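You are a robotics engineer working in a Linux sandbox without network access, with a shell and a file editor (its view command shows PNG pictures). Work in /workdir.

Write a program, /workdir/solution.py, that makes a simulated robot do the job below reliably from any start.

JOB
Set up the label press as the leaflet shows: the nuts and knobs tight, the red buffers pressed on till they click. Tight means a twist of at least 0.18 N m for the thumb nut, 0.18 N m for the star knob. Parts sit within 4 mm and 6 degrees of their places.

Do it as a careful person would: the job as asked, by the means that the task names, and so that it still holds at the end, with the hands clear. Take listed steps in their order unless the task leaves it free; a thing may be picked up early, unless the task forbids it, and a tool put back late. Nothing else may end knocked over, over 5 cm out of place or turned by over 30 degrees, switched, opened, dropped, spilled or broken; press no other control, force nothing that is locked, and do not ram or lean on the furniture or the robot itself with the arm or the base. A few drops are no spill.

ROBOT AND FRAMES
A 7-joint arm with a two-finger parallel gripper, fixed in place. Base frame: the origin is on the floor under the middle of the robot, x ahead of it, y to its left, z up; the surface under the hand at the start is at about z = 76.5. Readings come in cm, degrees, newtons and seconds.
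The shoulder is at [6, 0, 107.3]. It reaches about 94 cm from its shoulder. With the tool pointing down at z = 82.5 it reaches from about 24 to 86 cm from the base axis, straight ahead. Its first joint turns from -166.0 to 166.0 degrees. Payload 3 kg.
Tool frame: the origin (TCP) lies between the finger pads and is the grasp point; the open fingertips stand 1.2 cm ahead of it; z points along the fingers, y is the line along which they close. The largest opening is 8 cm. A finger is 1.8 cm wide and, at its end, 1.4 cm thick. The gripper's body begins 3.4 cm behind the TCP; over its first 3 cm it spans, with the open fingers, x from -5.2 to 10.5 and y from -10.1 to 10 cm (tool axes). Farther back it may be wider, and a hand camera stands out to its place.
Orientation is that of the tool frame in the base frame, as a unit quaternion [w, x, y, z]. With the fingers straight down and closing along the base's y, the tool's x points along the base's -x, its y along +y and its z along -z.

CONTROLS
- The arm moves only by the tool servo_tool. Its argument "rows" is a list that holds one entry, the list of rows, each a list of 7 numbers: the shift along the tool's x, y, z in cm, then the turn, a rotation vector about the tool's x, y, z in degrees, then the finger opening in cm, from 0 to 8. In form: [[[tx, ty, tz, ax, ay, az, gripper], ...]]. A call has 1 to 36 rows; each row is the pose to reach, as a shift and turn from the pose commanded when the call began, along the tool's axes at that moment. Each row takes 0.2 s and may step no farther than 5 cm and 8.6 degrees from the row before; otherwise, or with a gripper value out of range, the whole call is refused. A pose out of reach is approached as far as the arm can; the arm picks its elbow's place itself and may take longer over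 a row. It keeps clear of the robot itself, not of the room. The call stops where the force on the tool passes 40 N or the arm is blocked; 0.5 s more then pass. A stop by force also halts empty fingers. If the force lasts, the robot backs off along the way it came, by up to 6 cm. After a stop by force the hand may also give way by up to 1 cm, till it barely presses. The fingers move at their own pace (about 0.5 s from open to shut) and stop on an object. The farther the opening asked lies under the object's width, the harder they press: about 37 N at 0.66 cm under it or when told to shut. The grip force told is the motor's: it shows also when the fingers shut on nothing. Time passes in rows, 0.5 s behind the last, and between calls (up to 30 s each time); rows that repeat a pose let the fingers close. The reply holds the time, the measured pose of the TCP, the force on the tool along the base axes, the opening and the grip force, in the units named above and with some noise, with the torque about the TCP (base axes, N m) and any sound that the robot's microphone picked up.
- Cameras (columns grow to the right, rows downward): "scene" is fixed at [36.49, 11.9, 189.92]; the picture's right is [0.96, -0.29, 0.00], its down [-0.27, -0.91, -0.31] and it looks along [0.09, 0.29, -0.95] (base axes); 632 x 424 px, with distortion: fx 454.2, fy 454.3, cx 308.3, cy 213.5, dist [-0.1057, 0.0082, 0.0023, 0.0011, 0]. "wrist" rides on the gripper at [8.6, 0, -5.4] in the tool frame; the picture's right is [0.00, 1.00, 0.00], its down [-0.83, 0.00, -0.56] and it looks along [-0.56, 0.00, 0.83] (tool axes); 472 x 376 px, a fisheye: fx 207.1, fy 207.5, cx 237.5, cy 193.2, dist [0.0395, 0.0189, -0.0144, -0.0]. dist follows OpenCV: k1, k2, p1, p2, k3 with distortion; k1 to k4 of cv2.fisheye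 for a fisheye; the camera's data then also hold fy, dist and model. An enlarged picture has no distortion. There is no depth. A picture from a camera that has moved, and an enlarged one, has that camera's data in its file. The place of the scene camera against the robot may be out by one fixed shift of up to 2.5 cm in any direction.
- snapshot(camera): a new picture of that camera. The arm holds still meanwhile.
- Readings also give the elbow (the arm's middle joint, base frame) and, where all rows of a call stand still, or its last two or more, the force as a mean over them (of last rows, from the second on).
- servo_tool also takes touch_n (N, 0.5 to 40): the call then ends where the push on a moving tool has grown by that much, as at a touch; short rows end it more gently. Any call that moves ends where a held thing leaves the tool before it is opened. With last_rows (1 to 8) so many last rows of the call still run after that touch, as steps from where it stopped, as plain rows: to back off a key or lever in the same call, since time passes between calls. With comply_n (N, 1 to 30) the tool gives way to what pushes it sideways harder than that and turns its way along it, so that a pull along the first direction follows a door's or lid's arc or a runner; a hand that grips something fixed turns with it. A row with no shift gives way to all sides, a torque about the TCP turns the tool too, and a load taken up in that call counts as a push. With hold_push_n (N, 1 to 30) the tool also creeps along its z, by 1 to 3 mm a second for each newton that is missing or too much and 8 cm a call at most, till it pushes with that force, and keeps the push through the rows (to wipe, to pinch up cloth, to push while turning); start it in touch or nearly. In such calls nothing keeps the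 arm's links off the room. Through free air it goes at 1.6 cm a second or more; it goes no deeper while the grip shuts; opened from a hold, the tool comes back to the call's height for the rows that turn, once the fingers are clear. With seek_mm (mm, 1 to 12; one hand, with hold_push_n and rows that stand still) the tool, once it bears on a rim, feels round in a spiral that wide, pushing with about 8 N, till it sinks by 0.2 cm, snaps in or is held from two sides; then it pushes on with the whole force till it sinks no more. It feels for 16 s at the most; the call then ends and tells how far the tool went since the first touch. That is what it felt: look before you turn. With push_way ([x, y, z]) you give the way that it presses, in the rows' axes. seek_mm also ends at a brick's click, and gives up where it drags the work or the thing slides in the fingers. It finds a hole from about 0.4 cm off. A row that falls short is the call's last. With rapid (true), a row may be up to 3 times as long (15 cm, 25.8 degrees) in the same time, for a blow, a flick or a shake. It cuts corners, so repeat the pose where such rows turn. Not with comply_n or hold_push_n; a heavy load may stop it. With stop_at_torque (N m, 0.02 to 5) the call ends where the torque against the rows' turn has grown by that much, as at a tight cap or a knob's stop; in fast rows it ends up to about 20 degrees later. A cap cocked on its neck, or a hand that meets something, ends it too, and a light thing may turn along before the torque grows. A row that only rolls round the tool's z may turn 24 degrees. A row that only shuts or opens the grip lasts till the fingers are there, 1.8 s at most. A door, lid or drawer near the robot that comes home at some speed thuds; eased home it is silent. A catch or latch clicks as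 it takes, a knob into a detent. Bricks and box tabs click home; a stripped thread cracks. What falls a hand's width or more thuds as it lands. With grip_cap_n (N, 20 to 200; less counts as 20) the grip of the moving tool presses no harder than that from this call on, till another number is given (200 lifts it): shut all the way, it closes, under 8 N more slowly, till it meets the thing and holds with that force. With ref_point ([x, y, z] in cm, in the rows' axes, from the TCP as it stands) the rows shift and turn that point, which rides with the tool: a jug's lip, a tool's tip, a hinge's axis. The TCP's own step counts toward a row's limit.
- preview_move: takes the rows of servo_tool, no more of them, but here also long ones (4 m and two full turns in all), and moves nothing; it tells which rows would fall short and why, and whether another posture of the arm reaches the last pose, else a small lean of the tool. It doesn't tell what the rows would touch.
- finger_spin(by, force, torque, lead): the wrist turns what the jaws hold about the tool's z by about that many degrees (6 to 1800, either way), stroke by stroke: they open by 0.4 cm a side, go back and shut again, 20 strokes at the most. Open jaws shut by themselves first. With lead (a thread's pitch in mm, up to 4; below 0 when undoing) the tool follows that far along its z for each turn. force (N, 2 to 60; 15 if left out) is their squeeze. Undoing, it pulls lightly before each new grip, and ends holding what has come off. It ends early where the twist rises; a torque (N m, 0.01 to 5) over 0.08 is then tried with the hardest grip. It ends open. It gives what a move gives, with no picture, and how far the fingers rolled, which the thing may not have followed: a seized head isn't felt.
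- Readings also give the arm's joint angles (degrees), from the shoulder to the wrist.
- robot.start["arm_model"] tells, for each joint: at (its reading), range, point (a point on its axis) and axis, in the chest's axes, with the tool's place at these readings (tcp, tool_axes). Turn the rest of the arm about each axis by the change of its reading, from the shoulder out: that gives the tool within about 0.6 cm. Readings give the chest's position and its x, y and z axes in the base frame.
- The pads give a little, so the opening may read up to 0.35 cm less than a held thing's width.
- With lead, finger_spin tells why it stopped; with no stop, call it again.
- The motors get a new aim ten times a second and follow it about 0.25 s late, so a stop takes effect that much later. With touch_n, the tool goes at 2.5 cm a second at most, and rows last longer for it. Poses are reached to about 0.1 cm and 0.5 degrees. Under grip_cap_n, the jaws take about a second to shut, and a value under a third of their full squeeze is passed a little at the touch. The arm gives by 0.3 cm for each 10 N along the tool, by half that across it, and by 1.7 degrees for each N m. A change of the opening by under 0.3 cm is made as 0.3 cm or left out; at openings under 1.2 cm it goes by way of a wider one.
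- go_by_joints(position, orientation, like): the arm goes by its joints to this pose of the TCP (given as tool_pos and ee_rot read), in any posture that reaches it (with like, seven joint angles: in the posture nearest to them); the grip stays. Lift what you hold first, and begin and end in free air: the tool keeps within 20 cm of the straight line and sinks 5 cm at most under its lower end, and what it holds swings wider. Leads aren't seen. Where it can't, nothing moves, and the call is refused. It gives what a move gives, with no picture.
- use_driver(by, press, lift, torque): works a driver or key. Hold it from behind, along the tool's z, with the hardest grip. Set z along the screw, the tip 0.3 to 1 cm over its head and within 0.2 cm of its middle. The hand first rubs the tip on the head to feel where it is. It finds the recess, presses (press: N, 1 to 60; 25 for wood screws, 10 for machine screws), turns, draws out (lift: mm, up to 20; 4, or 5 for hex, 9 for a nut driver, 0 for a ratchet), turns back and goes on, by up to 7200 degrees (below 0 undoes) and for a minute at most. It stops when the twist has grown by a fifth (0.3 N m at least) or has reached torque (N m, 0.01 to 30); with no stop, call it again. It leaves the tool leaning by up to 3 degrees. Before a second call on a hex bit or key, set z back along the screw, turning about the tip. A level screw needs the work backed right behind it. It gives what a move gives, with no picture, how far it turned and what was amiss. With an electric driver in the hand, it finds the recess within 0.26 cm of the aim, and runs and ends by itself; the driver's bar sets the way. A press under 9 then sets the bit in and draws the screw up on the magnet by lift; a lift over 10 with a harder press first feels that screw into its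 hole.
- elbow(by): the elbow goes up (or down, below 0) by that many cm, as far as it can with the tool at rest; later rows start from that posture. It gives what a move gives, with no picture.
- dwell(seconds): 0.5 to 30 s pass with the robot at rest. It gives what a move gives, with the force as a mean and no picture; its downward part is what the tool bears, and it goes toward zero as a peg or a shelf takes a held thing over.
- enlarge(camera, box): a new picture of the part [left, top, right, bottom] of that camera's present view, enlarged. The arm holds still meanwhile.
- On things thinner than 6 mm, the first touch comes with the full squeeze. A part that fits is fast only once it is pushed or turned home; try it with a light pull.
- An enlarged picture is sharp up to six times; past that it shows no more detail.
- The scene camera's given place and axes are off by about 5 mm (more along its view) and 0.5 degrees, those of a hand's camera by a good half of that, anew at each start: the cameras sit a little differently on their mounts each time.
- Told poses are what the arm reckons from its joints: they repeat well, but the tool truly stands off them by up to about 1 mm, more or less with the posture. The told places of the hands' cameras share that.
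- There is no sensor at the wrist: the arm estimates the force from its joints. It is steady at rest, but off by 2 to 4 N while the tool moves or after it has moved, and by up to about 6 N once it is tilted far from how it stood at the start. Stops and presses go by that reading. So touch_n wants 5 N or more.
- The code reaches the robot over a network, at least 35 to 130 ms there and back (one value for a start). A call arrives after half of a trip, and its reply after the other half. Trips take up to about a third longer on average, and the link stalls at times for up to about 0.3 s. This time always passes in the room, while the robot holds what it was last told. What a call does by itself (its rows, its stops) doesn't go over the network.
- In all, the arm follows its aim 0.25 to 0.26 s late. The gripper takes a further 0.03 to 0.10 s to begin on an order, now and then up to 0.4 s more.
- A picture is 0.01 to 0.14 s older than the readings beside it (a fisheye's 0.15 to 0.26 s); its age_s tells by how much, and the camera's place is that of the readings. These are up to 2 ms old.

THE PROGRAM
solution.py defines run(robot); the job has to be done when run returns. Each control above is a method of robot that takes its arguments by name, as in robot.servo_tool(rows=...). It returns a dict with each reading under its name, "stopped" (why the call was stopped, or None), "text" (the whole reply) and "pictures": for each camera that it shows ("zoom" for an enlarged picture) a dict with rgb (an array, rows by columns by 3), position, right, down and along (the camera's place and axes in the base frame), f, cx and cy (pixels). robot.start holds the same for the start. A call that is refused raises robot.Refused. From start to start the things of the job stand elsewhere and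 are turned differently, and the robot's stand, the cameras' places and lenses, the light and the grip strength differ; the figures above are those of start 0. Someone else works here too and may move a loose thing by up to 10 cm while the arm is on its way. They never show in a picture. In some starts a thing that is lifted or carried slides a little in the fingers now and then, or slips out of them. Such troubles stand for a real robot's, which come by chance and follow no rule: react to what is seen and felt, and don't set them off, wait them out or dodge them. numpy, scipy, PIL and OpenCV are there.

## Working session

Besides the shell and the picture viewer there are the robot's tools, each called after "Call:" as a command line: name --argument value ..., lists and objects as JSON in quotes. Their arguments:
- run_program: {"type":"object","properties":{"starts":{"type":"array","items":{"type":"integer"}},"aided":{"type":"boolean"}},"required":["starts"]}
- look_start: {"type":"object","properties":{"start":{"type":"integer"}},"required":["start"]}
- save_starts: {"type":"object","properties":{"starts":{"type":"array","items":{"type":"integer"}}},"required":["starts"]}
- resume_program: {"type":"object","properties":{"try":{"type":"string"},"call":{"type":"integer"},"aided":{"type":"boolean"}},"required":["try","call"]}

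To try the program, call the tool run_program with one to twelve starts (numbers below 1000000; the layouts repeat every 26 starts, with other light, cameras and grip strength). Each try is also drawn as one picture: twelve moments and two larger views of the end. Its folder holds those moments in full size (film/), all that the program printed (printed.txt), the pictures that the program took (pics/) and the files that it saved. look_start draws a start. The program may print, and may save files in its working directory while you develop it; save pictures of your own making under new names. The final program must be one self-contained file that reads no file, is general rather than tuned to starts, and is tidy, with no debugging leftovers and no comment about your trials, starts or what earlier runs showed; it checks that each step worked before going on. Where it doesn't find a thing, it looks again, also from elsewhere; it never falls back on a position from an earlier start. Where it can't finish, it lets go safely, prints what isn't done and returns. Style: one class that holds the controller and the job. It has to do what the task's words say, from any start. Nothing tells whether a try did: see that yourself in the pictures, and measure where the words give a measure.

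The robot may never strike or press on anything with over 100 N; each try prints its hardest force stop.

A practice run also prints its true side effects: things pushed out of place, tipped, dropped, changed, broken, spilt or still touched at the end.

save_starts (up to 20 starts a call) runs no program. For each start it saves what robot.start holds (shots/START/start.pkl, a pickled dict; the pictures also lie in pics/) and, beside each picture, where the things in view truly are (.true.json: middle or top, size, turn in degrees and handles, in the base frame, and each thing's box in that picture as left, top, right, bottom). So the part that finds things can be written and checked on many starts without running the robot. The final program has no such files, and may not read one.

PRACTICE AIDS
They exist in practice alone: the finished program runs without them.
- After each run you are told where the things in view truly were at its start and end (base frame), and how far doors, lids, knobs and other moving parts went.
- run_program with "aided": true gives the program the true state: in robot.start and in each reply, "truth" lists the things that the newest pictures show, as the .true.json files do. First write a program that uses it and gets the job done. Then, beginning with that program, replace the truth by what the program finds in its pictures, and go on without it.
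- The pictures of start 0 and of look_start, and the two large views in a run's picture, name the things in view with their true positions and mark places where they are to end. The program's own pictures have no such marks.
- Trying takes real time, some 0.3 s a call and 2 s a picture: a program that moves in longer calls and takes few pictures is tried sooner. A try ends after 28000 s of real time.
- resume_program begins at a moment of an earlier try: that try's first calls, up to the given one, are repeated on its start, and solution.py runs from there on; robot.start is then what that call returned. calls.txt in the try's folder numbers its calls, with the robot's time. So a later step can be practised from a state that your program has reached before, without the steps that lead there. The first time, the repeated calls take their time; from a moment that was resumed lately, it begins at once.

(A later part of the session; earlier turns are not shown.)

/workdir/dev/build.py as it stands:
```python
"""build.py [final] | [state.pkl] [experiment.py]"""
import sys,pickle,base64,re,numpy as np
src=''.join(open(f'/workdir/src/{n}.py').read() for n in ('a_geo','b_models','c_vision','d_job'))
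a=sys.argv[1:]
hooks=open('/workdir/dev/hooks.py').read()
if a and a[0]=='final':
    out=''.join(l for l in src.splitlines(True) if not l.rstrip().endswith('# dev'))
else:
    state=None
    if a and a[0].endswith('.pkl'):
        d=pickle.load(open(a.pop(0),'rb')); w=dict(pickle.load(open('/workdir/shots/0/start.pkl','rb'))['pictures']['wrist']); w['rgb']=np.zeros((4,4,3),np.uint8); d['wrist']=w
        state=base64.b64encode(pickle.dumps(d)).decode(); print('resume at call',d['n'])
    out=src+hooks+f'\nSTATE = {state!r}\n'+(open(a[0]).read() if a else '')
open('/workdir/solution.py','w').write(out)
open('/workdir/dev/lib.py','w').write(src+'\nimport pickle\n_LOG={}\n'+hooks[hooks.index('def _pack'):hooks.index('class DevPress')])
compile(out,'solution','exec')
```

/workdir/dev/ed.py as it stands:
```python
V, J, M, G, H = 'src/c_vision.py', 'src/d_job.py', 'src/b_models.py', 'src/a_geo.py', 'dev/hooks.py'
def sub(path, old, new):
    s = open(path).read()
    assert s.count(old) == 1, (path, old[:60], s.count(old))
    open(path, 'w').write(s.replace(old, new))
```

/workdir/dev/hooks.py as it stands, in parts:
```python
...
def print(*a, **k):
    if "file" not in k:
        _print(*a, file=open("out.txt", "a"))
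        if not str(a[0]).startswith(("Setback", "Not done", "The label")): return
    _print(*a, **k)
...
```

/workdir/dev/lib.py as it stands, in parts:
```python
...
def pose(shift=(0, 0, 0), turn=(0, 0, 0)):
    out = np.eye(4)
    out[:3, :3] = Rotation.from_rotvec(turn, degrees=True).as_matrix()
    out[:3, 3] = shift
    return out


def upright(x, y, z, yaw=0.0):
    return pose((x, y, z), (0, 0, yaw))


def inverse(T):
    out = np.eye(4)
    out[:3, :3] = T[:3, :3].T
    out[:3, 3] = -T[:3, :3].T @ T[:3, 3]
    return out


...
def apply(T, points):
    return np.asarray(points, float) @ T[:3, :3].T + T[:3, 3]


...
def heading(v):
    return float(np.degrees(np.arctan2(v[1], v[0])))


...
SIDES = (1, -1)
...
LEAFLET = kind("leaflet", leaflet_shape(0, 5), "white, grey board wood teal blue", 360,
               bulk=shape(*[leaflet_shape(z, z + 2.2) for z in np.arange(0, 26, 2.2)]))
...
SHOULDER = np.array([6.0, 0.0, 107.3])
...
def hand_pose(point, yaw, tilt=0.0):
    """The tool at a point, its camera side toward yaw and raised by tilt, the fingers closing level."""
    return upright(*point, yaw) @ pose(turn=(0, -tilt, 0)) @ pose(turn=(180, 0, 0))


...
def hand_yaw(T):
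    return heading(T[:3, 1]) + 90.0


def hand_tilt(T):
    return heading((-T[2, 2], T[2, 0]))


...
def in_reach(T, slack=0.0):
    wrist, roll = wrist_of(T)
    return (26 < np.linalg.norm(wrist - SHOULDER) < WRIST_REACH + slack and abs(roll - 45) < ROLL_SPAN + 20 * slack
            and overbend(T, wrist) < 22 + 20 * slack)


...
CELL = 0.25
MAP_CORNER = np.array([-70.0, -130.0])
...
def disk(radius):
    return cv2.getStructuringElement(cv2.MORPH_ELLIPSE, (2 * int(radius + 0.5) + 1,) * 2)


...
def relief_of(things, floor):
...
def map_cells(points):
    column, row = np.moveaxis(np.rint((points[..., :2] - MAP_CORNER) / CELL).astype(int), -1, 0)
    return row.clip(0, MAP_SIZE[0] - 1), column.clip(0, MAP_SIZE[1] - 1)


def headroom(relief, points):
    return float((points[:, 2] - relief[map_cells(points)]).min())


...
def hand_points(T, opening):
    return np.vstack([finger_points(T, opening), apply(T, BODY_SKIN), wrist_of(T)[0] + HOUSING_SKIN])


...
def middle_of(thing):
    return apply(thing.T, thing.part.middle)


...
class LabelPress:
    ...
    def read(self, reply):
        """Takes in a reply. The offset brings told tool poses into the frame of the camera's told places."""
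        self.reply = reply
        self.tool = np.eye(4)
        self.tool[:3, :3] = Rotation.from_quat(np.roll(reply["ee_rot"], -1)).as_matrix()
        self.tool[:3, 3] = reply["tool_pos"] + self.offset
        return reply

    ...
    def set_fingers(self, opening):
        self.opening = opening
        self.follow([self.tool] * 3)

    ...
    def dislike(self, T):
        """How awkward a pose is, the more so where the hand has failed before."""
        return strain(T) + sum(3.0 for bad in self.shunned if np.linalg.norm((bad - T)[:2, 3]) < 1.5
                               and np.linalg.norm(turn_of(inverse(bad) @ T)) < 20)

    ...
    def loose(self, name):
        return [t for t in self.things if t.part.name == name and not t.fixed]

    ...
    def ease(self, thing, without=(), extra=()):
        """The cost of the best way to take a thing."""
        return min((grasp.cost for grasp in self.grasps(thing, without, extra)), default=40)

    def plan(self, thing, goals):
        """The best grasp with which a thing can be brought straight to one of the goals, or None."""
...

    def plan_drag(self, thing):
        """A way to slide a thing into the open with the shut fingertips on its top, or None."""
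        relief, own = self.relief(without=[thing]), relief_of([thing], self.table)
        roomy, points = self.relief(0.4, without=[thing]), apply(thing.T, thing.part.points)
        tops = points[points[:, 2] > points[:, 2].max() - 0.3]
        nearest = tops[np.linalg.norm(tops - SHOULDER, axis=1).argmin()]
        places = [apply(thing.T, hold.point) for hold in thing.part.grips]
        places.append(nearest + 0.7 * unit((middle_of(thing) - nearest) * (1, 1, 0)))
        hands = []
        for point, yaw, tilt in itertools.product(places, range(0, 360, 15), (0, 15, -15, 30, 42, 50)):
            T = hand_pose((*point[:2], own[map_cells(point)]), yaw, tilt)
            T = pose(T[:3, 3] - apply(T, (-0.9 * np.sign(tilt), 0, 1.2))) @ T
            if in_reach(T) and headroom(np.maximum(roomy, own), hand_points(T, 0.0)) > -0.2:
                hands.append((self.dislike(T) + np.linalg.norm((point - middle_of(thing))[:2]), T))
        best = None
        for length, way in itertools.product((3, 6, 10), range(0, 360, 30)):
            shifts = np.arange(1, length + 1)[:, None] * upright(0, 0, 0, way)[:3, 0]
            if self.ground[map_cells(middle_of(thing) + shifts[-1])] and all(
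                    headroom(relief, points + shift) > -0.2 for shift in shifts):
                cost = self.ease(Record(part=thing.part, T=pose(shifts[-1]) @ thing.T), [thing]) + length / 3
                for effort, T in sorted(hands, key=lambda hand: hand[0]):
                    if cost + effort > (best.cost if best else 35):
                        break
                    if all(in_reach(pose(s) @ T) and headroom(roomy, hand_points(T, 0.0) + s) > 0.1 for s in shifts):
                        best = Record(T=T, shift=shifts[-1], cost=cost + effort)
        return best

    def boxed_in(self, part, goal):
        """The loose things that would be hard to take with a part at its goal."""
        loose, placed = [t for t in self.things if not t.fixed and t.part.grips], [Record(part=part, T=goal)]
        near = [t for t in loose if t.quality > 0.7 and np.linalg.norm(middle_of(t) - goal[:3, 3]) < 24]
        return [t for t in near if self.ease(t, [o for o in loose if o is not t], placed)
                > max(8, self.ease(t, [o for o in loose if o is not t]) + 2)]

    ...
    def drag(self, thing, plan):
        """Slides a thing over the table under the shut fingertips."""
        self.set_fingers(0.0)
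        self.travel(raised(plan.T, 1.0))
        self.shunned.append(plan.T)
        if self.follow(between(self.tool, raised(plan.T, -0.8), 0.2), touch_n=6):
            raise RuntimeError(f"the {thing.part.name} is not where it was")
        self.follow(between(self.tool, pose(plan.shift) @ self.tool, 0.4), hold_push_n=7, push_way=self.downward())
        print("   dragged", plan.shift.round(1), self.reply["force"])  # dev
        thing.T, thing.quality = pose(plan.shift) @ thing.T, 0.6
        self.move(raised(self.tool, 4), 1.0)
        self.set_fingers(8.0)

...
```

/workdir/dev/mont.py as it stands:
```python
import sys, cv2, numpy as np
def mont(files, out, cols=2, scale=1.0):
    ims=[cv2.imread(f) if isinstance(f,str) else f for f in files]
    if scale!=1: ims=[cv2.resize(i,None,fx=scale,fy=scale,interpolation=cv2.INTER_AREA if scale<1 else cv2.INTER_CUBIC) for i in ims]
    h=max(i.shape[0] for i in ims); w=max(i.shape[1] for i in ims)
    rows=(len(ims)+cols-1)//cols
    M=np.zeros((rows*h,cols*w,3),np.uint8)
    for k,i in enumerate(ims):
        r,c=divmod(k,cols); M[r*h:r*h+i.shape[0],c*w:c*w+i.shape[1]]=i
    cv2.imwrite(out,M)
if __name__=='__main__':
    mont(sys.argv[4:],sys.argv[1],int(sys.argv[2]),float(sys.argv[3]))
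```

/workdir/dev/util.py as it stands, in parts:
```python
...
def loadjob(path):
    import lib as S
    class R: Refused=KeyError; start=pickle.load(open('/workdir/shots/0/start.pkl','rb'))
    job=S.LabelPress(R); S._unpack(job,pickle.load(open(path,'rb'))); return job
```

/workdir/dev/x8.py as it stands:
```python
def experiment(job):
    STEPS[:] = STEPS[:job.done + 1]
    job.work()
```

View /workdir/dev/m1.png

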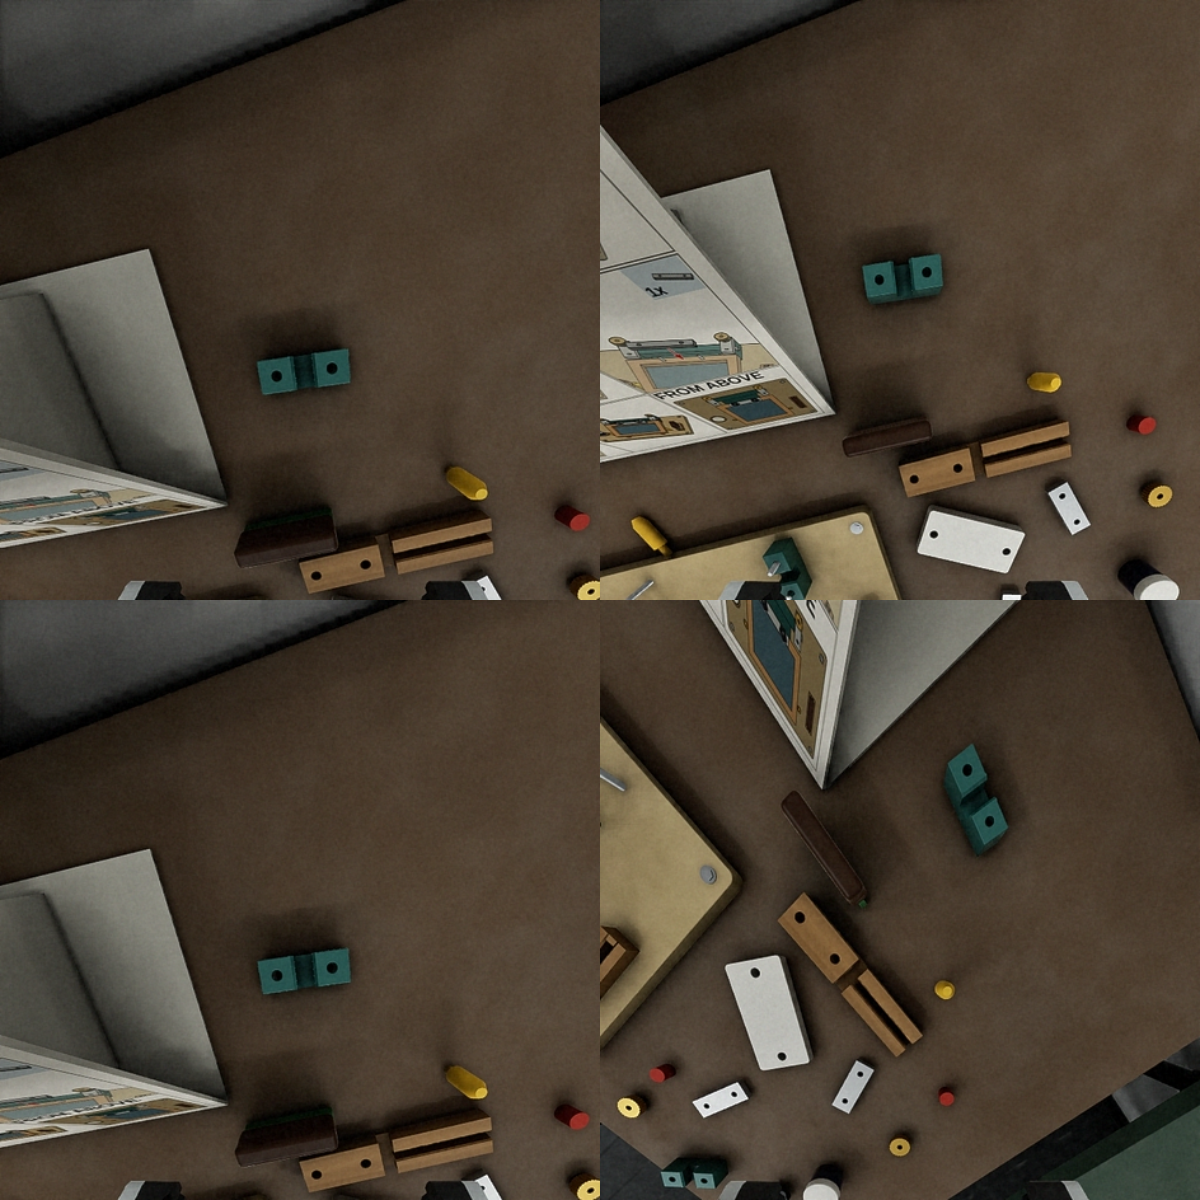

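Call:
run_program --starts '[19]' --aided true

```text
start 19: the program ran to its end; ended at 268 s after 107 calls; force stops 0; side effects: none; picture: runs/031_start19/film.png
truly, at the start (base frame, cm): bearing block middle [91.7, -22.8, 76.0], turned -8.0 degrees; bearing strap middle [53.5, -26.1, 75.0], turned 73.0 degrees; guide peg middle [75.2, 11.4, 75.2], turned 103.0 degrees; bearing block middle [43.7, -30.4, 76.0], turned -133.0 degrees; bearing strap middle [66.4, -34.7, 75.0], turned -70.0 degrees; guide peg middle [80.8, -32.6, 77.2], turned 3.0 degrees; hinge arm middle [52.7, 36.0, 76.4], turned -82.0 degrees; label platen middle [65.4, -23.4, 75.3], turned -120.0 degrees; label screen middle [74.1, 41.4, 75.3], turned -6.0 degrees; screen clamp middle [42.3, 49.7, 75.0], turned 97.0 degrees; label squeegee middle [79.9, -18.1, 77.2], turned 87.0 degrees; sealed ink pot middle [55.1, -42.0, 76.6], turned 145.0 degrees; thumb nut middle [65.7, -43.9, 75.2], turned 26.0 degrees; rubber buffer middle [73.9, -42.3, 75.4], turned -147.0 degrees; thumb nut middle [45.0, -19.9, 75.2], turned -151.0 degrees; rubber buffer middle [51.2, -19.8, 75.4], turned 15.0 degrees
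truly, at the end (base frame, cm): bearing block middle [91.7, -22.8, 76.0], turned -8.0 degrees; bearing strap middle [53.5, -26.1, 75.0], turned 73.0 degrees; guide peg middle [75.2, 11.4, 75.2], turned 103.0 degrees; bearing block middle [68.5, -3.5, 78.0], turned -90.0 degrees; bearing strap middle [66.4, -34.7, 75.0], turned -70.0 degrees; guide peg middle [80.8, -32.6, 77.2], turned 3.0 degrees; hinge arm middle [52.7, 36.0, 76.4], turned -82.0 degrees; label platen middle [65.4, -23.4, 75.3], turned -120.0 degrees; label screen middle [74.1, 41.4, 75.3], turned -6.0 degrees; screen clamp middle [42.3, 49.7, 75.0], turned 97.0 degrees; label squeegee middle [79.9, -18.1, 77.2], turned 87.0 degrees; sealed ink pot middle [55.1, -42.0, 76.6], turned 145.0 degrees; thumb nut middle [65.7, -43.9, 75.2], turned 26.0 degrees; rubber buffer middle [73.9, -42.3, 75.4], turned -147.0 degrees; thumb nut middle [45.0, -19.9, 75.2], turned -151.0 degrees; rubber buffer middle [51.2, -19.8, 75.4], turned 15.0 degrees
Setback: the block can't be taken where it lies
Setback: the block can't be taken where it lies
Setback: the block can't be taken where it lies
Setback: the block can't be taken where it lies
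Setback: the block can't be taken where it lies
Setback: the block can't be taken where it lies
Not done: block, arm, strap, strap, nut, nut, platen, buffer, buffer, peg, peg, screen, clamp, knob, knob, pot, squeegee
```

```bash
cd /workdir && export OMP_NUM_THREADS=1 OPENBLAS_NUM_THREADS=1 && ls runs/031_start19/*.pkl | grep state; cat runs/031_start19/out.txt | head -30; grep -h "dragged" runs/*/out.txt | head -20; grep -l "dragged" runs/*/out.txt; cat > dev/t26.py <<'E'
import sys,time; sys.path.insert(0,'dev')
from util import *
from lib import *
job=loadjob(sorted(glob.glob('runs/031_start19/state_*_recover.pkl'))[0]); th=job.loose('block')[0]
for t in job.things: print(t.part.name,t.T[:3,3].round(1),round(heading(t.T[:3,0])),getattr(t,'quality',None))
leaf=[t for t in job.things if t.part is LEAFLET]
print('ease',job.ease(th),'without leaflet',job.ease(th,leaf), 'without all', job.ease(th,[t for t in job.things if t is not th]))
print(job.ground[map_cells(middle_of(th))])
print(cv2.convexHull(cv2.findNonZero(job.ground.astype(np.uint8)))[:,0]*CELL+MAP_CORNER)
E
python3 dev/t26.py
```

```text
runs/031_start19/state_046_step0.pkl
runs/031_start19/state_067_step1.pkl
runs/031_start19/state_071_recover.pkl
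runs/031_start19/state_075_step1.pkl
runs/031_start19/state_078_recover.pkl
runs/031_start19/state_082_step1.pkl
runs/031_start19/state_085_recover.pkl
runs/031_start19/state_089_step1.pkl
runs/031_start19/state_092_recover.pkl
runs/031_start19/state_096_step1.pkl
runs/031_start19/state_099_recover.pkl
runs/031_start19/state_103_step1.pkl
runs/031_start19/state_107_end.pkl
board [58.96  4.9  76.46] support 0.81
leaflet [-2.6 25.2] support 1.00
   straightened [22.5, -22.0, 1.3, 144.9, 0.6, 56.9, 23.3] None
[('screen', 0.94), ('arm', 0.9), ('clamp', 0.87), ('peg', 0.91), ('buffer', 0.84), ('nut', 0.78), ('platen', 0.94), ('block', 0.83), ('pot', 0.87), ('strap', 0.82), ('strap', 0.95), ('knob', 0.89), ('nut', 0.73), ('knob', 0.67), ('stand', 0.91), ('peg', 0.93), ('buffer', 0.87), ('block', 0.87), ('squeegee', 0.68)]
STEP 0 block t 66.8 call 46 cpu 14
  pick block tilt 0 roll -94 w 6.2 cost 0.0
  confirm block support 0.91 [-0.05 -0.05  0.11] [-105, -105]
   width 6.2 grip 32.5 F [0.0, -0.5, 0.4] at [-0.07  0.   -0.01]
   in hand 0.89 [-0.04  0.04 -0.03 -0.04 -0.43  0.13] | free 0.90 [-0.01  0.05 -0.06] [-0.2  0.3  0.1] 
   over: entry 4.60 off [-0.02  0.04]
   lowered: gap 0.24 off [-0.05 -0.09] [-0.3 -0.1  0. ] F [0.5, -1.1, 0.8] 
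   placed support 0.94 [ 0.   -0.08  0.01] [-0.1  0.2 -0.3]
STEP 1 block t 108.7 call 67 cpu 20
Setback: the block can't be taken where it lies
STEP 1 block t 140.9 call 75 cpu 39
Setback: the block can't be taken where it lies
STEP 1 block t 166.0 call 82 cpu 58
Setback: the block can't be taken where it lies
STEP 1 block t 191.6 call 89 cpu 78
Setback: the block can't be taken where it lies
STEP 1 block t 217.6 call 96 cpu 99
Setback: the block can't be taken where it lies
STEP 1 block t 243.8 call 103 cpu 119
Setback: the block can't be taken where it lies
Not done: block, arm, strap, strap, nut, nut, platen, buffer, buffer, peg, peg, screen, clamp, knob, knob, pot, squeegee
   dragged [-2.6 -1.5  0. ] [2.4, 1.5, 5.4]
   dragged [0. 3. 0.] [-0.8, 1.4, 0.9]
   dragged [-1.5 -2.6  0. ] [-0.7, 3.2, 1.7]
   dragged [5.2 3.  0. ] [-2.4, 0.5, 1.3]
   dragged [-1.5 -2.6  0. ] [-2.4, 2.2, 0.3]
   dragged [0. 3. 0.] [-0.1, -1.7, 7.6]
   dragged [-2.6 -1.5  0. ] [0.8, 1.5, -0.4]
   dragged [-6.  0.  0.] [2.2, -2.6, 7.1]
   dragged [-1.5 -2.6  0. ] [2.9, 1.1, 1.9]
   dragged [-5.2  3.   0. ] [-0.7, 0.6, 9.2]
   dragged [-1.5 -2.6  0. ] [0.3, 1.6, -1.6]
   dragged [3. 0. 0.] [-1.3, 0.4, 6.1]
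   dragged [-1.5 -2.6  0. ] [-0.1, -1.5, 1.7]
   dragged [-10.   0.   0.] [0.5, -0.5, 5.8]
runs/017_start39/out.txt
runs/019_start55/out.txt
runs/019_start58/out.txt
runs/021_start33/out.txt
runs/021_start58/out.txt
runs/024_start78/out.txt
runs/024_start84/out.txt
runs/026_start106/out.txt
runs/026_start110/out.txt
runs/027_start135/out.txt
runs/027_start136/out.txt
runs/027_start137/out.txt
runs/028_start162/out.txt
runs/029_start132/out.txt
board [59.   4.9 76.5] -90 None
leaflet [84.2  7.4 74.5] -94 None
screen [74.1 41.3 74.5] -6 0.936352346314202
arm [52.6 36.  74.5] -81 0.90166504738305
clamp [42.3 49.7 74.5] 96 0.8684751808931287
peg [72.6 10.7 75.2] -167 0.9132923758777746
buffer [ 51.2 -19.9  74.5] 0 0.8475152279757246
nut [ 45.  -20.   74.5] 0 0.7599820134444436
platen [ 65.3 -23.4  74.5] 60 0.9423664590738116
pot [ 55.  -42.1  74.5] 0 0.8821504557454909
strap [ 53.5 -26.2  74.5] 73 0.8371027386919768
strap [ 66.2 -34.8  74.5] 109 0.9538667120832078
knob [ 48.7 -39.6  74.5] 73 0.9213963682790348
nut [ 65.5 -44.   74.5] 0 0.7310249666253964
knob [43.  -2.7 74.5] 54 0.6657637451992999
stand [ 74.4 -26.6  74.5] 90 0.914405793719102
peg [ 80.6 -32.8  74.5] 0 0.9215302911911222
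buffer [ 73.8 -42.4  74.5] 0 0.8705422056443763
block [68.5 -3.6 76.5] 89 0.6
block [ 91.7 -22.9  74.5] -8 0.6
squeegee [ 80.1 -18.2  74.5] 84 0.5
ease 40 without leaflet 6.716351216582631 without all 6.236351216582631
True
[[105.    27.  ]
 [103.75  28.5 ]
 [ 90.25  43.25]
 [ 87.5   46.25]
 [ 85.    48.75]
 [ 84.5   49.  ]
 [ 83.25  49.25]
 [ 81.75  49.5 ]
 [ 64.    52.25]
 [ 44.5   55.25]
 [ 41.25  55.25]
 [ 40.75  55.  ]
 [ 40.75 -29.5 ]
 [ 41.25 -30.5 ]
 [ 42.   -31.75]
 [ 45.75 -37.75]
 [ 47.25 -40.  ]
 [ 48.   -40.75]
 [ 48.75 -41.25]
 [ 52.25 -43.25]
 [ 53.75 -44.  ]
 [ 54.5  -44.25]
 [ 56.25 -44.5 ]
 [ 63.75 -45.25]
 [ 66.25 -45.25]
 [ 70.5  -44.25]
 [ 73.5  -43.5 ]
 [ 74.25 -43.25]
 [ 76.25 -41.5 ]
 [ 90.75 -28.  ]
 [ 93.25 -25.5 ]
 [ 94.75 -23.75]
 [ 99.   -18.75]
 [101.5  -15.75]
 [102.   -15.  ]
 [102.25 -14.  ]
 [102.5  -11.  ]
 [103.    -4.  ]
 [104.25  14.25]
 [105.    25.25]]
```

```bash
cd /workdir && for f in $(grep -l "dragged" runs/*/out.txt); do echo "== $f"; grep -B1 -A3 "dragged" $f | cut -c1-140; done | head -90; grep -h "hold_push_n': 7" -B1 runs/*/log.txt | cut -c1-190 | head -50
```

```text
== runs/017_start39/out.txt
STEP 7 platen t 736.7 call 291 cpu 52
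   dragged [-2.6 -1.5  0. ] [2.4, 1.5, 5.4]
STEP 7 platen t 755.9 call 299 cpu 57
  pick platen support 1.00 [-0.01  0.02  0.02] tilt 0 roll 116 w 5.6 cost 1.0
   width 5.54 grip 40.9 F [0.5, 0.0, -0.4] at [-0.02  0.    1.26]
== runs/019_start55/out.txt
   stopped: stopped in row 6: the force on the tool passed its limit at 40 N (the readings are from after the stop); the commanded pose is n
   dragged [0. 3. 0.] [-0.8, 1.4, 0.9]
STEP 1 block t 151.8 call 91 cpu 34
  shifting block
  pick block support 0.98 [-0.05  0.05 -0.02] tilt 0 roll 20 w 6.2 cost 2.2
== runs/019_start58/out.txt
STEP 1 block t 168.0 call 119 cpu 36
   dragged [-1.5 -2.6  0. ] [-0.7, 3.2, 1.7]
STEP 1 block t 194.9 call 129 cpu 46
  shifting block
  pick block support 0.85 [ 0.05  0.12 -0.13] tilt 23 roll 24 w 2.2 cost 23.7
== runs/021_start33/out.txt
     truth [([39.0, 47.3, 77.6], 50), ([48.7, 36.7, 81.2], 0)]
   dragged [5.2 3.  0. ] [-2.4, 0.5, 1.3]
STEP 6 nut t 1669.2 call 823 cpu 419
  examined nut support 0.69 merit 0.58 [42.2 50.3 75.3] tilt 175
     truth [([42.2, 50.2, 75.2], 180), ([48.7, 36.7, 81.2], 0)]
== runs/021_start58/out.txt
STEP 1 block t 96.6 call 61 cpu 21
   dragged [-1.5 -2.6  0. ] [-2.4, 2.2, 0.3]
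STEP 1 block t 123.8 call 71 cpu 31
  shifting block
  pick block support 0.84 [ 0.03  0.05 -0.18] tilt 23 roll 22 w 2.2 cost 23.6
== runs/024_start78/out.txt
STEP 16 pot t 1581.1 call 726 cpu 159
   dragged [0. 3. 0.] [-0.1, -1.7, 7.6]
STEP 16 pot t 1597.1 call 736 cpu 160
  shifting pot
  pick pot tilt 20 roll 62 w 4.2 cost 2.6
== runs/024_start84/out.txt
STEP 1 block t 90.8 call 62 cpu 17
   dragged [-2.6 -1.5  0. ] [0.8, 1.5, -0.4]
STEP 1 block t 116.0 call 72 cpu 26
  shifting block
  pick block tilt 20 roll 19 w 2.2 cost 11.1
== runs/026_start106/out.txt
STEP 1 block t 241.8 call 120 cpu 57
   dragged [-6.  0.  0.] [2.2, -2.6, 7.1]
STEP 1 block t 261.9 call 130 cpu 58
  shifting block
  pick block tilt 10 roll 21 w 6.2 cost 1.6
== runs/026_start110/out.txt
   straightened [37.6, -4.0, 1.0, 130.4, 0.4, 53.6, 38.5] None
   dragged [-1.5 -2.6  0. ] [2.9, 1.1, 1.9]
STEP 1 block t 135.2 call 75 cpu 34
  shifting block
  pick block tilt 23 roll 25 w 2.2 cost 17.9
== runs/027_start135/out.txt
     truth [([47.9, 33.8, 78.0], 15)]
   dragged [-5.2  3.   0. ] [-0.7, 0.6, 9.2]
STEP 7 platen t 887.0 call 385 cpu 124
  examined platen support 0.96 merit 0.99 [43.  36.9 78.2] tilt 10
     truth [([43.2, 36.9, 78.2], 9)]
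== runs/027_start136/out.txt
STEP 1 block t 102.8 call 64 cpu 23
   dragged [-1.5 -2.6  0. ] [0.3, 1.6, -1.6]
STEP 1 block t 141.1 call 75 cpu 40
  shifting block
  pick block tilt 55 roll -107 w 2.2 cost 27.1
== runs/027_start137/out.txt
     truth [([61.7, 39.3, 76.0], 0), ([48.3, 31.8, 77.6], 90)]
   dragged [3. 0. 0.] [-1.3, 0.4, 6.1]
STEP 0 block t 134.2 call 78 cpu 35
  examined block support 0.95 merit 0.86 [50.8 31.7 77.5] tilt 89
     truth [([61.7, 39.3, 76.0], 0), ([50.8, 31.9, 77.6], 90)]
== runs/028_start162/out.txt
STEP 1 block t 111.8 call 67 cpu 25
   dragged [-1.5 -2.6  0. ] [-0.1, -1.5, 1.7]
STEP 1 block t 147.5 call 78 cpu 40
  shifting block
  pick block tilt 23 roll 21 w 2.2 cost 23.5
== runs/029_start132/out.txt
STEP 1 block t 274.1 call 132 cpu 1
   dragged [-10.   0.   0.] [0.5, -0.5, 5.8]
STEP 1 block t 302.8 call 142 cpu 10
Setback: the block can't be taken where it lies
STEP 1 block t 318.6 call 149 cpu 21
296 servo_tool {'rows': 9, 'touch_n': 6} -> time: 750.5 | tool_pos: [64.2, 25.07, 77.3] | ee_rot: [-0.002, 0.992, -0.129, 0.0] | force: [2.3, 0.9, 1.3] | torque: [-0.01, 0.07, 0.02] | width:
297 servo_tool {'rows': 8, 'hold_push_n': 7, 'push_way': [0.0005156344151996237, 0.003965188681225013, 0.9999920056679817]} -> time: 752.6 | tool_pos: [61.66, 23.64, 77.3] | ee_rot: [-0.002,
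--
88 servo_tool {'rows': 10, 'touch_n': 6} -> time: 146.6 | tool_pos: [48.18, 51.72, 77.92] | ee_rot: [0.0, -0.383, 0.924, 0.001] | force: [-0.2, 1.3, -0.6] | torque: [-0.06, 0.03, 0.12] | wid
89 servo_tool {'rows': 8, 'hold_push_n': 7, 'push_way': [0.0007656432102640169, -0.0018471392331173672, 0.999998000931566]} -> time: 148.3 | tool_pos: [48.23, 53.37, 77.91] | ee_rot: [0.0, -
--
126 servo_tool {'rows': 9, 'touch_n': 6} -> time: 189.3 | tool_pos: [86.33, 30.76, 78.98] | ee_rot: [-0.092, 0.901, 0.24, 0.349] | force: [-1.6, 1.6, 2.0] | torque: [-0.13, -0.01, -0.25] | w
127 servo_tool {'rows': 8, 'hold_push_n': 7, 'push_way': [-0.6732828764807447, -0.0017365800177259194, 0.739382953906605]} -> time: 191.5 | tool_pos: [84.78, 28.2, 78.31] | ee_rot: [-0.092, 
--
820 servo_tool {'rows': 9, 'touch_n': 6} -> time: 1662.1 | tool_pos: [39.09, 47.45, 80.31] | ee_rot: [0.051, 0.916, -0.38, 0.12] | force: [0.4, 0.7, 1.9] | torque: [-0.1, 0.25, 0.21] | width
821 servo_tool {'rows': 16, 'hold_push_n': 7, 'push_way': [-0.2584818737836808, -0.0022309804419380352, 0.9660135318159601]} -> time: 1665.9 | tool_pos: [44.3, 50.45, 78.97] | ee_rot: [0.052
--
68 servo_tool {'rows': 10, 'touch_n': 6} -> time: 118.0 | tool_pos: [86.32, 30.81, 78.97] | ee_rot: [-0.094, 0.901, 0.243, 0.347] | force: [-1.1, 2.2, 1.0] | torque: [-0.04, -0.03, -0.21] | 
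69 servo_tool {'rows': 8, 'hold_push_n': 7, 'push_way': [-0.6709142631450011, 0.0007459291367320486, 0.7415345542173495]} -> time: 120.2 | tool_pos: [84.77, 28.2, 78.15] | ee_rot: [-0.094, 0
--
733 servo_tool {'rows': 9, 'touch_n': 6} -> time: 1591.6 | tool_pos: [72.2, 39.31, 79.94] | ee_rot: [-0.002, 0.966, -0.258, 0.002] | force: [-1.2, 0.5, 0.7] | torque: [-0.2, -0.09, -0.26] | 
734 servo_tool {'rows': 8, 'hold_push_n': 7, 'push_way': [-0.0028327705135796936, 0.004897332074324216, 0.9999839956468158]} -> time: 1593.8 | tool_pos: [72.32, 42.27, 79.88] | ee_rot: [0.00
--
69 servo_tool {'rows': 10, 'touch_n': 6} -> time: 110.5 | tool_pos: [86.3, 30.71, 78.97] | ee_rot: [-0.091, 0.901, 0.241, 0.348] | force: [0.9, 0.1, 1.3] | torque: [0.25, 0.21, 0.33] | width
70 servo_tool {'rows': 8, 'hold_push_n': 7, 'push_way': [-0.671450172976792, -0.0037567537004624396, 0.7410401824537386]} -> time: 112.6 | tool_pos: [83.68, 29.21, 78.14] | ee_rot: [-0.094, 
--
127 servo_tool {'rows': 10, 'touch_n': 6} -> time: 254.8 | tool_pos: [87.93, 25.8, 78.19] | ee_rot: [-0.033, 0.958, 0.125, 0.256] | force: [-0.1, -2.7, 2.5] | torque: [0.28, 0.1, 0.31] | wid
128 servo_tool {'rows': 16, 'hold_push_n': 7, 'push_way': [-0.49873901765375284, -0.0007719891921513095, 0.8667518654738834]} -> time: 258.6 | tool_pos: [82.01, 25.81, 78.17] | ee_rot: [-0.0
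--
72 servo_tool {'rows': 10, 'touch_n': 6} -> time: 129.8 | tool_pos: [86.41, 30.77, 79.04] | ee_rot: [-0.093, 0.9, 0.242, 0.35] | force: [3.4, -0.4, 2.7] | torque: [-0.4, 0.35, 0.22] | width:
73 servo_tool {'rows': 8, 'hold_push_n': 7, 'push_way': [-0.6752057840600252, -0.0020005741647852737, 0.7376266988625736]} -> time: 131.9 | tool_pos: [84.89, 28.12, 78.53] | ee_rot: [-0.094,
--
382 servo_tool {'rows': 9, 'touch_n': 6} -> time: 879.9 | tool_pos: [48.37, 34.17, 80.33] | ee_rot: [0.126, -0.257, 0.957, 0.034] | force: [-1.2, 1.2, 0.8] | torque: [-0.26, -0.06, -0.02] | 
383 servo_tool {'rows': 16, 'hold_push_n': 7, 'push_way': [0.25891704123412046, -0.0003123341975914268, 0.9658995124783516]} -> time: 883.6 | tool_pos: [43.21, 37.06, 80.61] | ee_rot: [0.128
--
72 servo_tool {'rows': 10, 'touch_n': 6} -> time: 135.5 | tool_pos: [86.21, 30.66, 78.89] | ee_rot: [-0.093, 0.902, 0.241, 0.346] | force: [2.5, 2.4, 0.3] | torque: [0.11, 0.32, -0.26] | wid
73 servo_tool {'rows': 8, 'hold_push_n': 7, 'push_way': [-0.6689765511724415, 0.0009999500024998886, 0.7432828358582072]} -> time: 137.7 | tool_pos: [84.68, 28.02, 77.87] | ee_rot: [-0.093, 
--
75 servo_tool {'rows': 9, 'touch_n': 6} -> time: 128.2 | tool_pos: [48.02, 31.72, 79.9] | ee_rot: [0.002, 0.991, -0.13, -0.001] | force: [0.4, -1.3, 2.7] | torque: [0.19, 0.07, -0.11] | widt
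76 servo_tool {'rows': 8, 'hold_push_n': 7, 'push_way': [0.001463483972748367, -0.0042282874835082775, 0.9999899898497077]} -> time: 130.4 | tool_pos: [50.98, 31.8, 79.88] | ee_rot: [0.001, 
--
75 servo_tool {'rows': 10, 'touch_n': 6} -> time: 142.1 | tool_pos: [86.37, 30.72, 79.03] | ee_rot: [-0.09, 0.902, 0.24, 0.348] | force: [-0.7, -2.6, 2.4] | torque: [0.02, -0.02, 0.08] | wid
76 servo_tool {'rows': 8, 'hold_push_n': 7, 'push_way': [-0.6707183469144588, -0.004678091338733786, 0.7416973874659136]} -> time: 144.2 | tool_pos: [84.78, 28.13, 78.14] | ee_rot: [-0.09, 0
--
139 servo_tool {'rows': 9, 'touch_n': 6} -> time: 293.6 | tool_pos: [91.68, 24.92, 79.01] | ee_rot: [-0.047, 0.925, 0.122, 0.358] | force: [-2.0, -0.6, 2.4] | torque: [-0.06, 0.15, -0.08] | 
140 servo_tool {'rows': 26, 'hold_push_n': 7, 'push_way': [-0.6731742603024131, -0.00040164574844986367, 0.7394837753101764]} -> time: 299.4 | tool_pos: [81.73, 24.91, 76.41] | ee_rot: [-0.0
```

```bash
cd /workdir && export OMP_NUM_THREADS=1 OPENBLAS_NUM_THREADS=1 && cp dev/lib.py dev/lib_old.py && python3 - <<'E'
import sys,re; sys.path.insert(0,'dev')
from ed import *
s=open(J).read()
a=s.index("    def plan_drag(self, thing):"); b=s.index("    def boxed_in(")
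s=s[:a]+'''    def touches(self, thing, relief):
        """Ways to press on the top of a thing, with the shut fingertips or with one of the open ones."""
        own, points = relief_of([thing], self.table), apply(thing.T, thing.part.points)
        tops = points[cv2.erode(own, disk(0.5 / CELL))[map_cells(points)] > points[:, 2].max() - 0.3]
        _, spread = np.unique(np.rint(tops[:, :2] * 9 / thing.part.size.max()), return_index=True, axis=0)
        places = [apply(thing.T, hold.point) for hold in thing.part.grips] + list(tops[spread])
        relief, out = np.maximum(relief, own), []
        for point, yaw, tilt, side in itertools.product(places, range(0, 360, 15), (0, 15, -15, 30, 42, 50), (0, *SIDES)):
            point, opening = np.array([*point[:2], own[map_cells(point)]]), 8.0 * abs(side)
            T = hand_pose(point, yaw, tilt) @ pose((0.9 * np.sign(tilt), 4.7 * side, -1.2))
            if in_reach(T) and headroom(relief, hand_points(T, opening)) > -0.2:
                cost = self.dislike(T) + np.linalg.norm((point - middle_of(thing))[:2]) + 3 * abs(side)
                out.append(Record(T=T, point=point, opening=opening, cost=cost))
        return sorted(out, key=lambda touch: touch.cost)[:400]

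    def plan_drag(self, thing):
        """A way to slide a thing into the open under the fingertips, if possible without tipping it over, or None."""
        relief, roomy = self.relief(without=[thing]), self.relief(0.4, without=[thing])
        footprint, points = relief_of([thing], self.table) > self.table + 0.01, apply(thing.T, thing.part.points)
        touches, best = self.touches(thing, roomy), None
        for length, way in itertools.product((3, 6, 10), range(0, 360, 30)) if touches else []:
            shifts = np.arange(length, 0, -1)[:, None] * upright(0, 0, 0, way)[:3, 0]
            if not self.ground[map_cells(middle_of(thing) + shifts[0])] or any(
                    headroom(relief, points + shift) < -0.2 for shift in shifts):
                continue
            after = self.ease(Record(part=thing.part, T=pose(shifts[0]) @ thing.T), [thing]) + length / 3
            for touch in touches:
                tips = not footprint[map_cells(touch.point + 0.5 * (touch.point[2] - self.table) * shifts[-1])]
                cost = after + touch.cost + 5 * tips
                if cost < (best.cost if best else 40) and all(
                        in_reach(pose(s) @ touch.T) and headroom(roomy, hand_points(touch.T, touch.opening) + s) > 0.1
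                        for s in shifts):
                    best = Record(T=touch.T, opening=touch.opening, shift=shifts[0], cost=cost)
        return best

'''+s[b:]
open(J,'w').write(s)
sub(J,'''        """Slides a thing over the table under the shut fingertips."""
        self.set_fingers(0.0)
''','''        """Slides a thing over the table under the fingertips."""
        self.set_fingers(plan.opening)
''')
E
python3 dev/build.py && cat > dev/t27.py <<'E'
import sys,time; sys.path.insert(0,'dev')
from util import *
from lib import *
cases=[('runs/031_start19/state_071_recover.pkl','block'),('runs/027_start132/state_139_step1.pkl','block'),('runs/026_start104/state_170_step4.pkl','strap')]
for r,n,nm in (('028_start162',67,'block'),('026_start106',120,'block'),('024_start78',726,'pot'),('027_start136',64,'block'),('024_start84',62,'block')):
    cases.append((glob.glob('runs/%s/state_%03d_step*.pkl'%(r,n))[0],nm))
for f,name in cases:
    job=loadjob(f); th=job.loose(name)[0]
    print(f,name,middle_of(th).round(1),round(heading(th.T[:3,0])),th.T[2,2].round(1),np.linalg.norm((middle_of(th)-SHOULDER)[:2]).round(1))
    t=time.time(); tc=job.touches(th,job.relief(0.4,without=[th])); print('  touches',len(tc),round(time.time()-t,1))
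    t=time.time(); p=job.plan_drag(th)
    if p:
        cs=[apply(inverse(th.T),apply(p.T,(-0.9*np.sign(round(hand_tilt(p.T))),s*4.7,1.2))).round(1) for s in ((1,-1) if p.opening else (0,))]
        print('  ',round(p.cost,1),p.T[:3,3].round(1),'yaw',round(hand_yaw(p.T)),'tilt',round(hand_tilt(p.T)),p.opening,p.shift.round(1),cs,round(time.time()-t,1))
    else: print('   None',time.time()-t)
E
python3 dev/t27.py
```

```text
runs/031_start19/state_071_recover.pkl block [ 91.7 -22.9  75.9] -8 1.0 88.7
  touches 31 2.0
   16.1 [ 88.7 -28.6  78.9] yaw -30 tilt 30 8.0 [-1.5 -2.6  0. ] [array([ -4.1, -10.3,   3. ]), array([-0.5, -1.6,  3. ])] 14.7
runs/027_start132/state_139_step1.pkl block [93.9 23.3 75.9] 34 1.0 91.0
  touches 106 1.5
   13.9 [92.4 24.  78.9] yaw 15 tilt 50 0.0 [-8.7  5.   0. ] [array([-0.5,  1.3,  3. ])] 4.0
runs/026_start104/state_170_step4.pkl strap [92.2 43.3 74.9] 74 1.0 96.5
  touches 0 1.7
   None 1.6805419921875
runs/028_start162/state_067_step1.pkl block [88.5 32.6 75.9] 131 1.0 88.8
  touches 62 2.2
   14.6 [83.  33.3 78.8] yaw 75 tilt 42 8.0 [-2.6 -1.5  0. ] [array([0.3, 1. , 3. ]), array([8.1, 6.3, 3. ])] 8.6
runs/026_start106/state_120_step1.pkl block [87.8 25.7 75.5] -71 -0.0 85.8
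  touches 400 3.6
   6.6 [87.9 25.6 78.1] yaw 0 tilt 30 0.0 [-6.  0.  0.] [array([-1.1, -0. ,  1.3])] 5.1
runs/024_start78/state_726_step16.pkl pot [ 20.3 113.8  76.5] 49 0.0 114.7
  touches 0 0.6
   None 0.6137094497680664
runs/027_start136/state_064_step1.pkl block [88.5 32.5 75.9] 130 1.0 88.7
  touches 55 2.0
   14.9 [83.1 32.5 78.9] yaw 75 tilt 42 8.0 [-2.6 -1.5  0. ] [array([-0.3,  1.3,  3. ]), array([7.5, 6.7, 3. ])] 7.3
runs/024_start84/state_062_step1.pkl block [88.6 32.6 75.9] 131 1.0 88.8
  touches 60 2.0
   14.7 [82.5 31.6 78.8] yaw 90 tilt 30 8.0 [-2.6 -1.5  0. ] [array([-0. ,  1.9,  3. ]), array([6.2, 9. , 3. ])] 8.5
```

```bash
cd /workdir && python3 dev/build.py runs/031_start19/state_067_step1.pkl dev/x8.py
```

```text
resume at call 67
```

Call:
resume_program --try "031_start19" --call 67 --aided true

```text
start 19: the program ran to its end; ended at 224 s after 53 calls; force stops 0; side effects: none; picture: runs/032_start19/film.png
truly, at the start (base frame, cm): bearing block middle [91.7, -22.8, 76.0], turned -8.0 degrees; bearing strap middle [53.5, -26.1, 75.0], turned 73.0 degrees; guide peg middle [75.2, 11.4, 75.2], turned 103.0 degrees; bearing block middle [43.7, -30.4, 76.0], turned -133.0 degrees; bearing strap middle [66.4, -34.7, 75.0], turned -70.0 degrees; guide peg middle [80.8, -32.6, 77.2], turned 3.0 degrees; hinge arm middle [52.7, 36.0, 76.4], turned -82.0 degrees; label platen middle [65.4, -23.4, 75.3], turned -120.0 degrees; label screen middle [74.1, 41.4, 75.3], turned -6.0 degrees; screen clamp middle [42.3, 49.7, 75.0], turned 97.0 degrees; label squeegee middle [79.9, -18.1, 77.2], turned 87.0 degrees; sealed ink pot middle [55.1, -42.0, 76.6], turned 145.0 degrees; thumb nut middle [65.7, -43.9, 75.2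], turned 26.0 degrees; rubber buffer middle [73.9, -42.3, 75.4], turned -147.0 degrees; thumb nut middle [45.0, -19.9, 75.2], turned -151.0 degrees; rubber buffer middle [51.2, -19.8, 75.4], turned 15.0 degrees
truly, at the end (base frame, cm): bearing block middle [68.5, 13.5, 78.0], turned -90.0 degrees; bearing strap middle [53.5, -26.1, 75.0], turned 73.0 degrees; guide peg middle [75.2, 11.4, 75.2], turned 103.0 degrees; bearing block middle [68.5, -3.5, 78.0], turned -90.0 degrees; bearing strap middle [66.4, -34.7, 75.0], turned -70.0 degrees; guide peg middle [80.8, -32.6, 77.2], turned 3.0 degrees; hinge arm middle [52.7, 36.0, 76.4], turned -82.0 degrees; label platen middle [65.4, -23.4, 75.3], turned -120.0 degrees; label screen middle [74.1, 41.4, 75.3], turned -6.0 degrees; screen clamp middle [42.3, 49.7, 75.0], turned 97.0 degrees; label squeegee middle [79.9, -18.1, 77.2], turned 87.0 degrees; sealed ink pot middle [55.1, -42.0, 76.6], turned 145.0 degrees; thumb nut middle [65.7, -43.9, 75.2], turned 26.0 degrees; rubber buffer middle [73.9, -42.3, 75.4], turned -147.0 degrees; thumb nut middle [45.0, -19.9, 75.2], turned -151.0 degrees; rubber buffer middle [51.2, -19.8, 75.4], turned 15.0 degrees
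The label press is set up.
```

```bash
cd /workdir && cat runs/032_start19/out.txt | cut -c1-170; grep "hold_push_n': 7" -B1 runs/032_start19/log.txt | cut -c1-220; python3 dev/build.py runs/028_start162/state_067_step1.pkl dev/x8.py
```

```text
STEP 1 block t 108.8 call 67 cpu 1
   dragged [-1.5 -2.6  0. ] [1.1, 0.4, 6.7]
STEP 1 block t 153.9 call 78 cpu 23
  shifting block
  pick block tilt 35 roll 192 w 6.2 cost 6.5
  confirm block support 0.89 [-0.04  0.03 -0.04] [-91, -91]
   width 6.2 grip 32.2 F [0.2, -1.4, -0.6] at [-0.05  0.    0.05]
   in hand 0.87 [-0.01 -0.05 -0.03 -0.23  0.3  -0.13] | free 0.87 [ 0.02 -0.05 -0.06] [-0.3  0.1 -0.2] 
   lowered: gap -0.06 off [ 0.04 -0.08] [-0.4  0.2 -0.3] F [0.8, 0.8, 3.8] 
STEP 1 block t 183.7 call 96 cpu 26
   straightened [24.2, -22.0, -0.4, 144.7, -0.3, 57.3, 24.1] None
  pick block tilt 0 roll 94 w 6.2 cost 0.0
  confirm block support 0.96 [0.06 0.04 0.01] [-130, -130]
   width 6.2 grip 32.1 F [-0.5, -1.2, 2.0] at [ 0.02 -0.   -0.03]
   in hand 0.93 [-0.02  0.02 -0.05  0.05  0.15  0.05] | free 0.91 [ 0.01  0.02 -0.07] [ 0.   0.4 -0.1] 
   over: entry 4.60 off [-0.01  0.  ]
   lowered: gap 0.05 off [ 0.09 -0.05] [-0.1 -0.4  0.2] F [-0.7, 0.9, 1.5] 
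   placed support 0.96 [ 0.1  -0.03  0.02] [ 0.  -0.2 -0. ]
The label press is set up.
75 servo_tool {'rows': 9, 'touch_n': 6} -> time: 148.8 | tool_pos: [88.86, -28.6, 79.07] | ee_rot: [0.067, 0.933, -0.249, 0.249] | force: [2.2, -0.6, 1.5] | torque: [0.07, 0.22, 0.04] | width: 8.0 | grip_force: 0.0 | joi
76 servo_tool {'rows': 8, 'hold_push_n': 7, 'push_way': [-0.4985084786482212, -0.0010210414622915526, 0.8668842219063446]} -> time: 151.0 | tool_pos: [87.42, -31.15, 79.06] | ee_rot: [0.063, 0.933, -0.249, 0.252] | force
resume at call 67
```

Call:
resume_program --try "028_start162" --call 67 --aided true

```text
start 162: the program ran to its end; ended at 212 s after 36 calls; force stops 0; side effects: none; picture: runs/033_start162/film.png
truly, at the start (base frame, cm): bearing block middle [66.4, -8.5, 76.0], turned 91.0 degrees; bearing strap middle [80.4, 28.1, 75.0], turned 152.0 degrees; guide peg middle [62.7, 40.6, 77.2], turned -126.0 degrees; bearing block middle [88.6, 32.7, 76.0], turned 131.0 degrees; bearing strap middle [57.4, 3.0, 75.0], turned 77.0 degrees; guide peg middle [77.2, 14.5, 77.2], turned 142.0 degrees; hinge arm middle [16.0, 53.8, 76.4], turned -40.0 degrees; label platen middle [66.0, 17.7, 75.3], turned -86.0 degrees; label screen middle [26.4, 69.6, 75.3], turned -37.0 degrees; screen clamp middle [2.3, 52.5, 75.0], turned -70.0 degrees; label squeegee middle [77.4, 0.9, 77.2], turned -123.0 degrees; sealed ink pot middle [71.4, 8.6, 76.6], turned -58.0 degrees; thumb nut middle [85.9, 21.7, 75.2], turned 155.0 degrees; rubber buffer middle [54.0, 10.6, 75.4], turned 164.0 degrees; thumb nut middle [64.7, 35.6, 75.2], turned 139.0 degrees; rubber buffer middle [66.0, 2.8, 75.4], turned 3.0 degrees
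truly, at the end (base frame, cm): bearing block middle [54.4, 35.4, 78.0], turned 135.0 degrees; bearing strap middle [80.4, 28.1, 75.0], turned 152.0 degrees; guide peg middle [62.7, 40.6, 77.2], turned -126.0 degrees; bearing block middle [42.4, 47.3, 78.0], turned 135.0 degrees; bearing strap middle [57.4, 3.0, 75.0], turned 77.0 degrees; guide peg middle [77.2, 14.5, 77.2], turned 142.0 degrees; hinge arm middle [16.0, 53.8, 76.4], turned -40.0 degrees; label platen middle [66.0, 17.7, 75.3], turned -86.0 degrees; label screen middle [26.4, 69.6, 75.3], turned -37.0 degrees; screen clamp middle [2.3, 52.5, 75.0], turned -70.0 degrees; label squeegee middle [77.4, 0.9, 77.2], turned -123.0 degrees; sealed ink pot middle [71.4, 8.6, 76.6], turned -58.0 degrees; thumb nut middle [85.9, 21.7, 75.2], turned 155.0 degrees; rubber buffer middle [54.0, 10.6, 75.4], turned 164.0 degrees; thumb nut middle [64.7, 35.6, 75.2], turned 139.0 degrees; rubber buffer middle [66.0, 2.8, 75.4], turned 3.0 degrees
The label press is set up.
```

```bash
cd /workdir && cat runs/033_start162/out.txt | cut -c1-170; grep "hold_push_n': 7" -B1 runs/033_start162/log.txt | cut -c1-160; ls runs/027_start132/state_13*; python3 dev/build.py runs/027_start132/state_132_step1.pkl dev/x8.py
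```

```text
STEP 1 block t 111.8 call 67 cpu 1
   dragged [-2.6 -1.5  0. ] [-1.2, -1.8, 5.1]
STEP 1 block t 161.5 call 79 cpu 19
  pick block tilt 20 roll 23 w 2.2 cost 4.8
  confirm block support 0.97 [-0.12 -0.06  0.02] [-50, -50]
   width 2.17 grip 27.1 F [-2.2, -1.4, 1.8] at [0.63 0.   1.68]
   in hand 0.84 [-0.17  0.01  0.02  0.02  1.12  0.05] | free 0.85 [-0.17  0.01  0.02] [0.  1.6 0. ] 
   over: entry 4.60 off [-0.01  0.  ]
   lowered: gap 0.10 off [ 0.04 -0.01] [-0.1 -0.1 -0.3] F [-1.1, -2.2, 3.4] 
   placed support 1.00 [ 0.03 -0.05  0.03] [-0.5  0.  -0.3]
The label press is set up.
76 servo_tool {'rows': 10, 'touch_n': 6} -> time: 156.5 | tool_pos: [83.26, 32.72, 78.96] | ee_rot: [-0.215, 0.738, 0.571, 0.288] | force: [-1.0, -4.3, 0.8] | t
77 servo_tool {'rows': 8, 'hold_push_n': 7, 'push_way': [-0.6707159245249806, -0.011557687422363627, 0.7416242771444632]} -> time: 158.6 | tool_pos: [80.67, 31.
runs/027_start132/state_132_step1.pkl
runs/027_start132/state_135_recover.pkl
runs/027_start132/state_139_step1.pkl
resume at call 132
```

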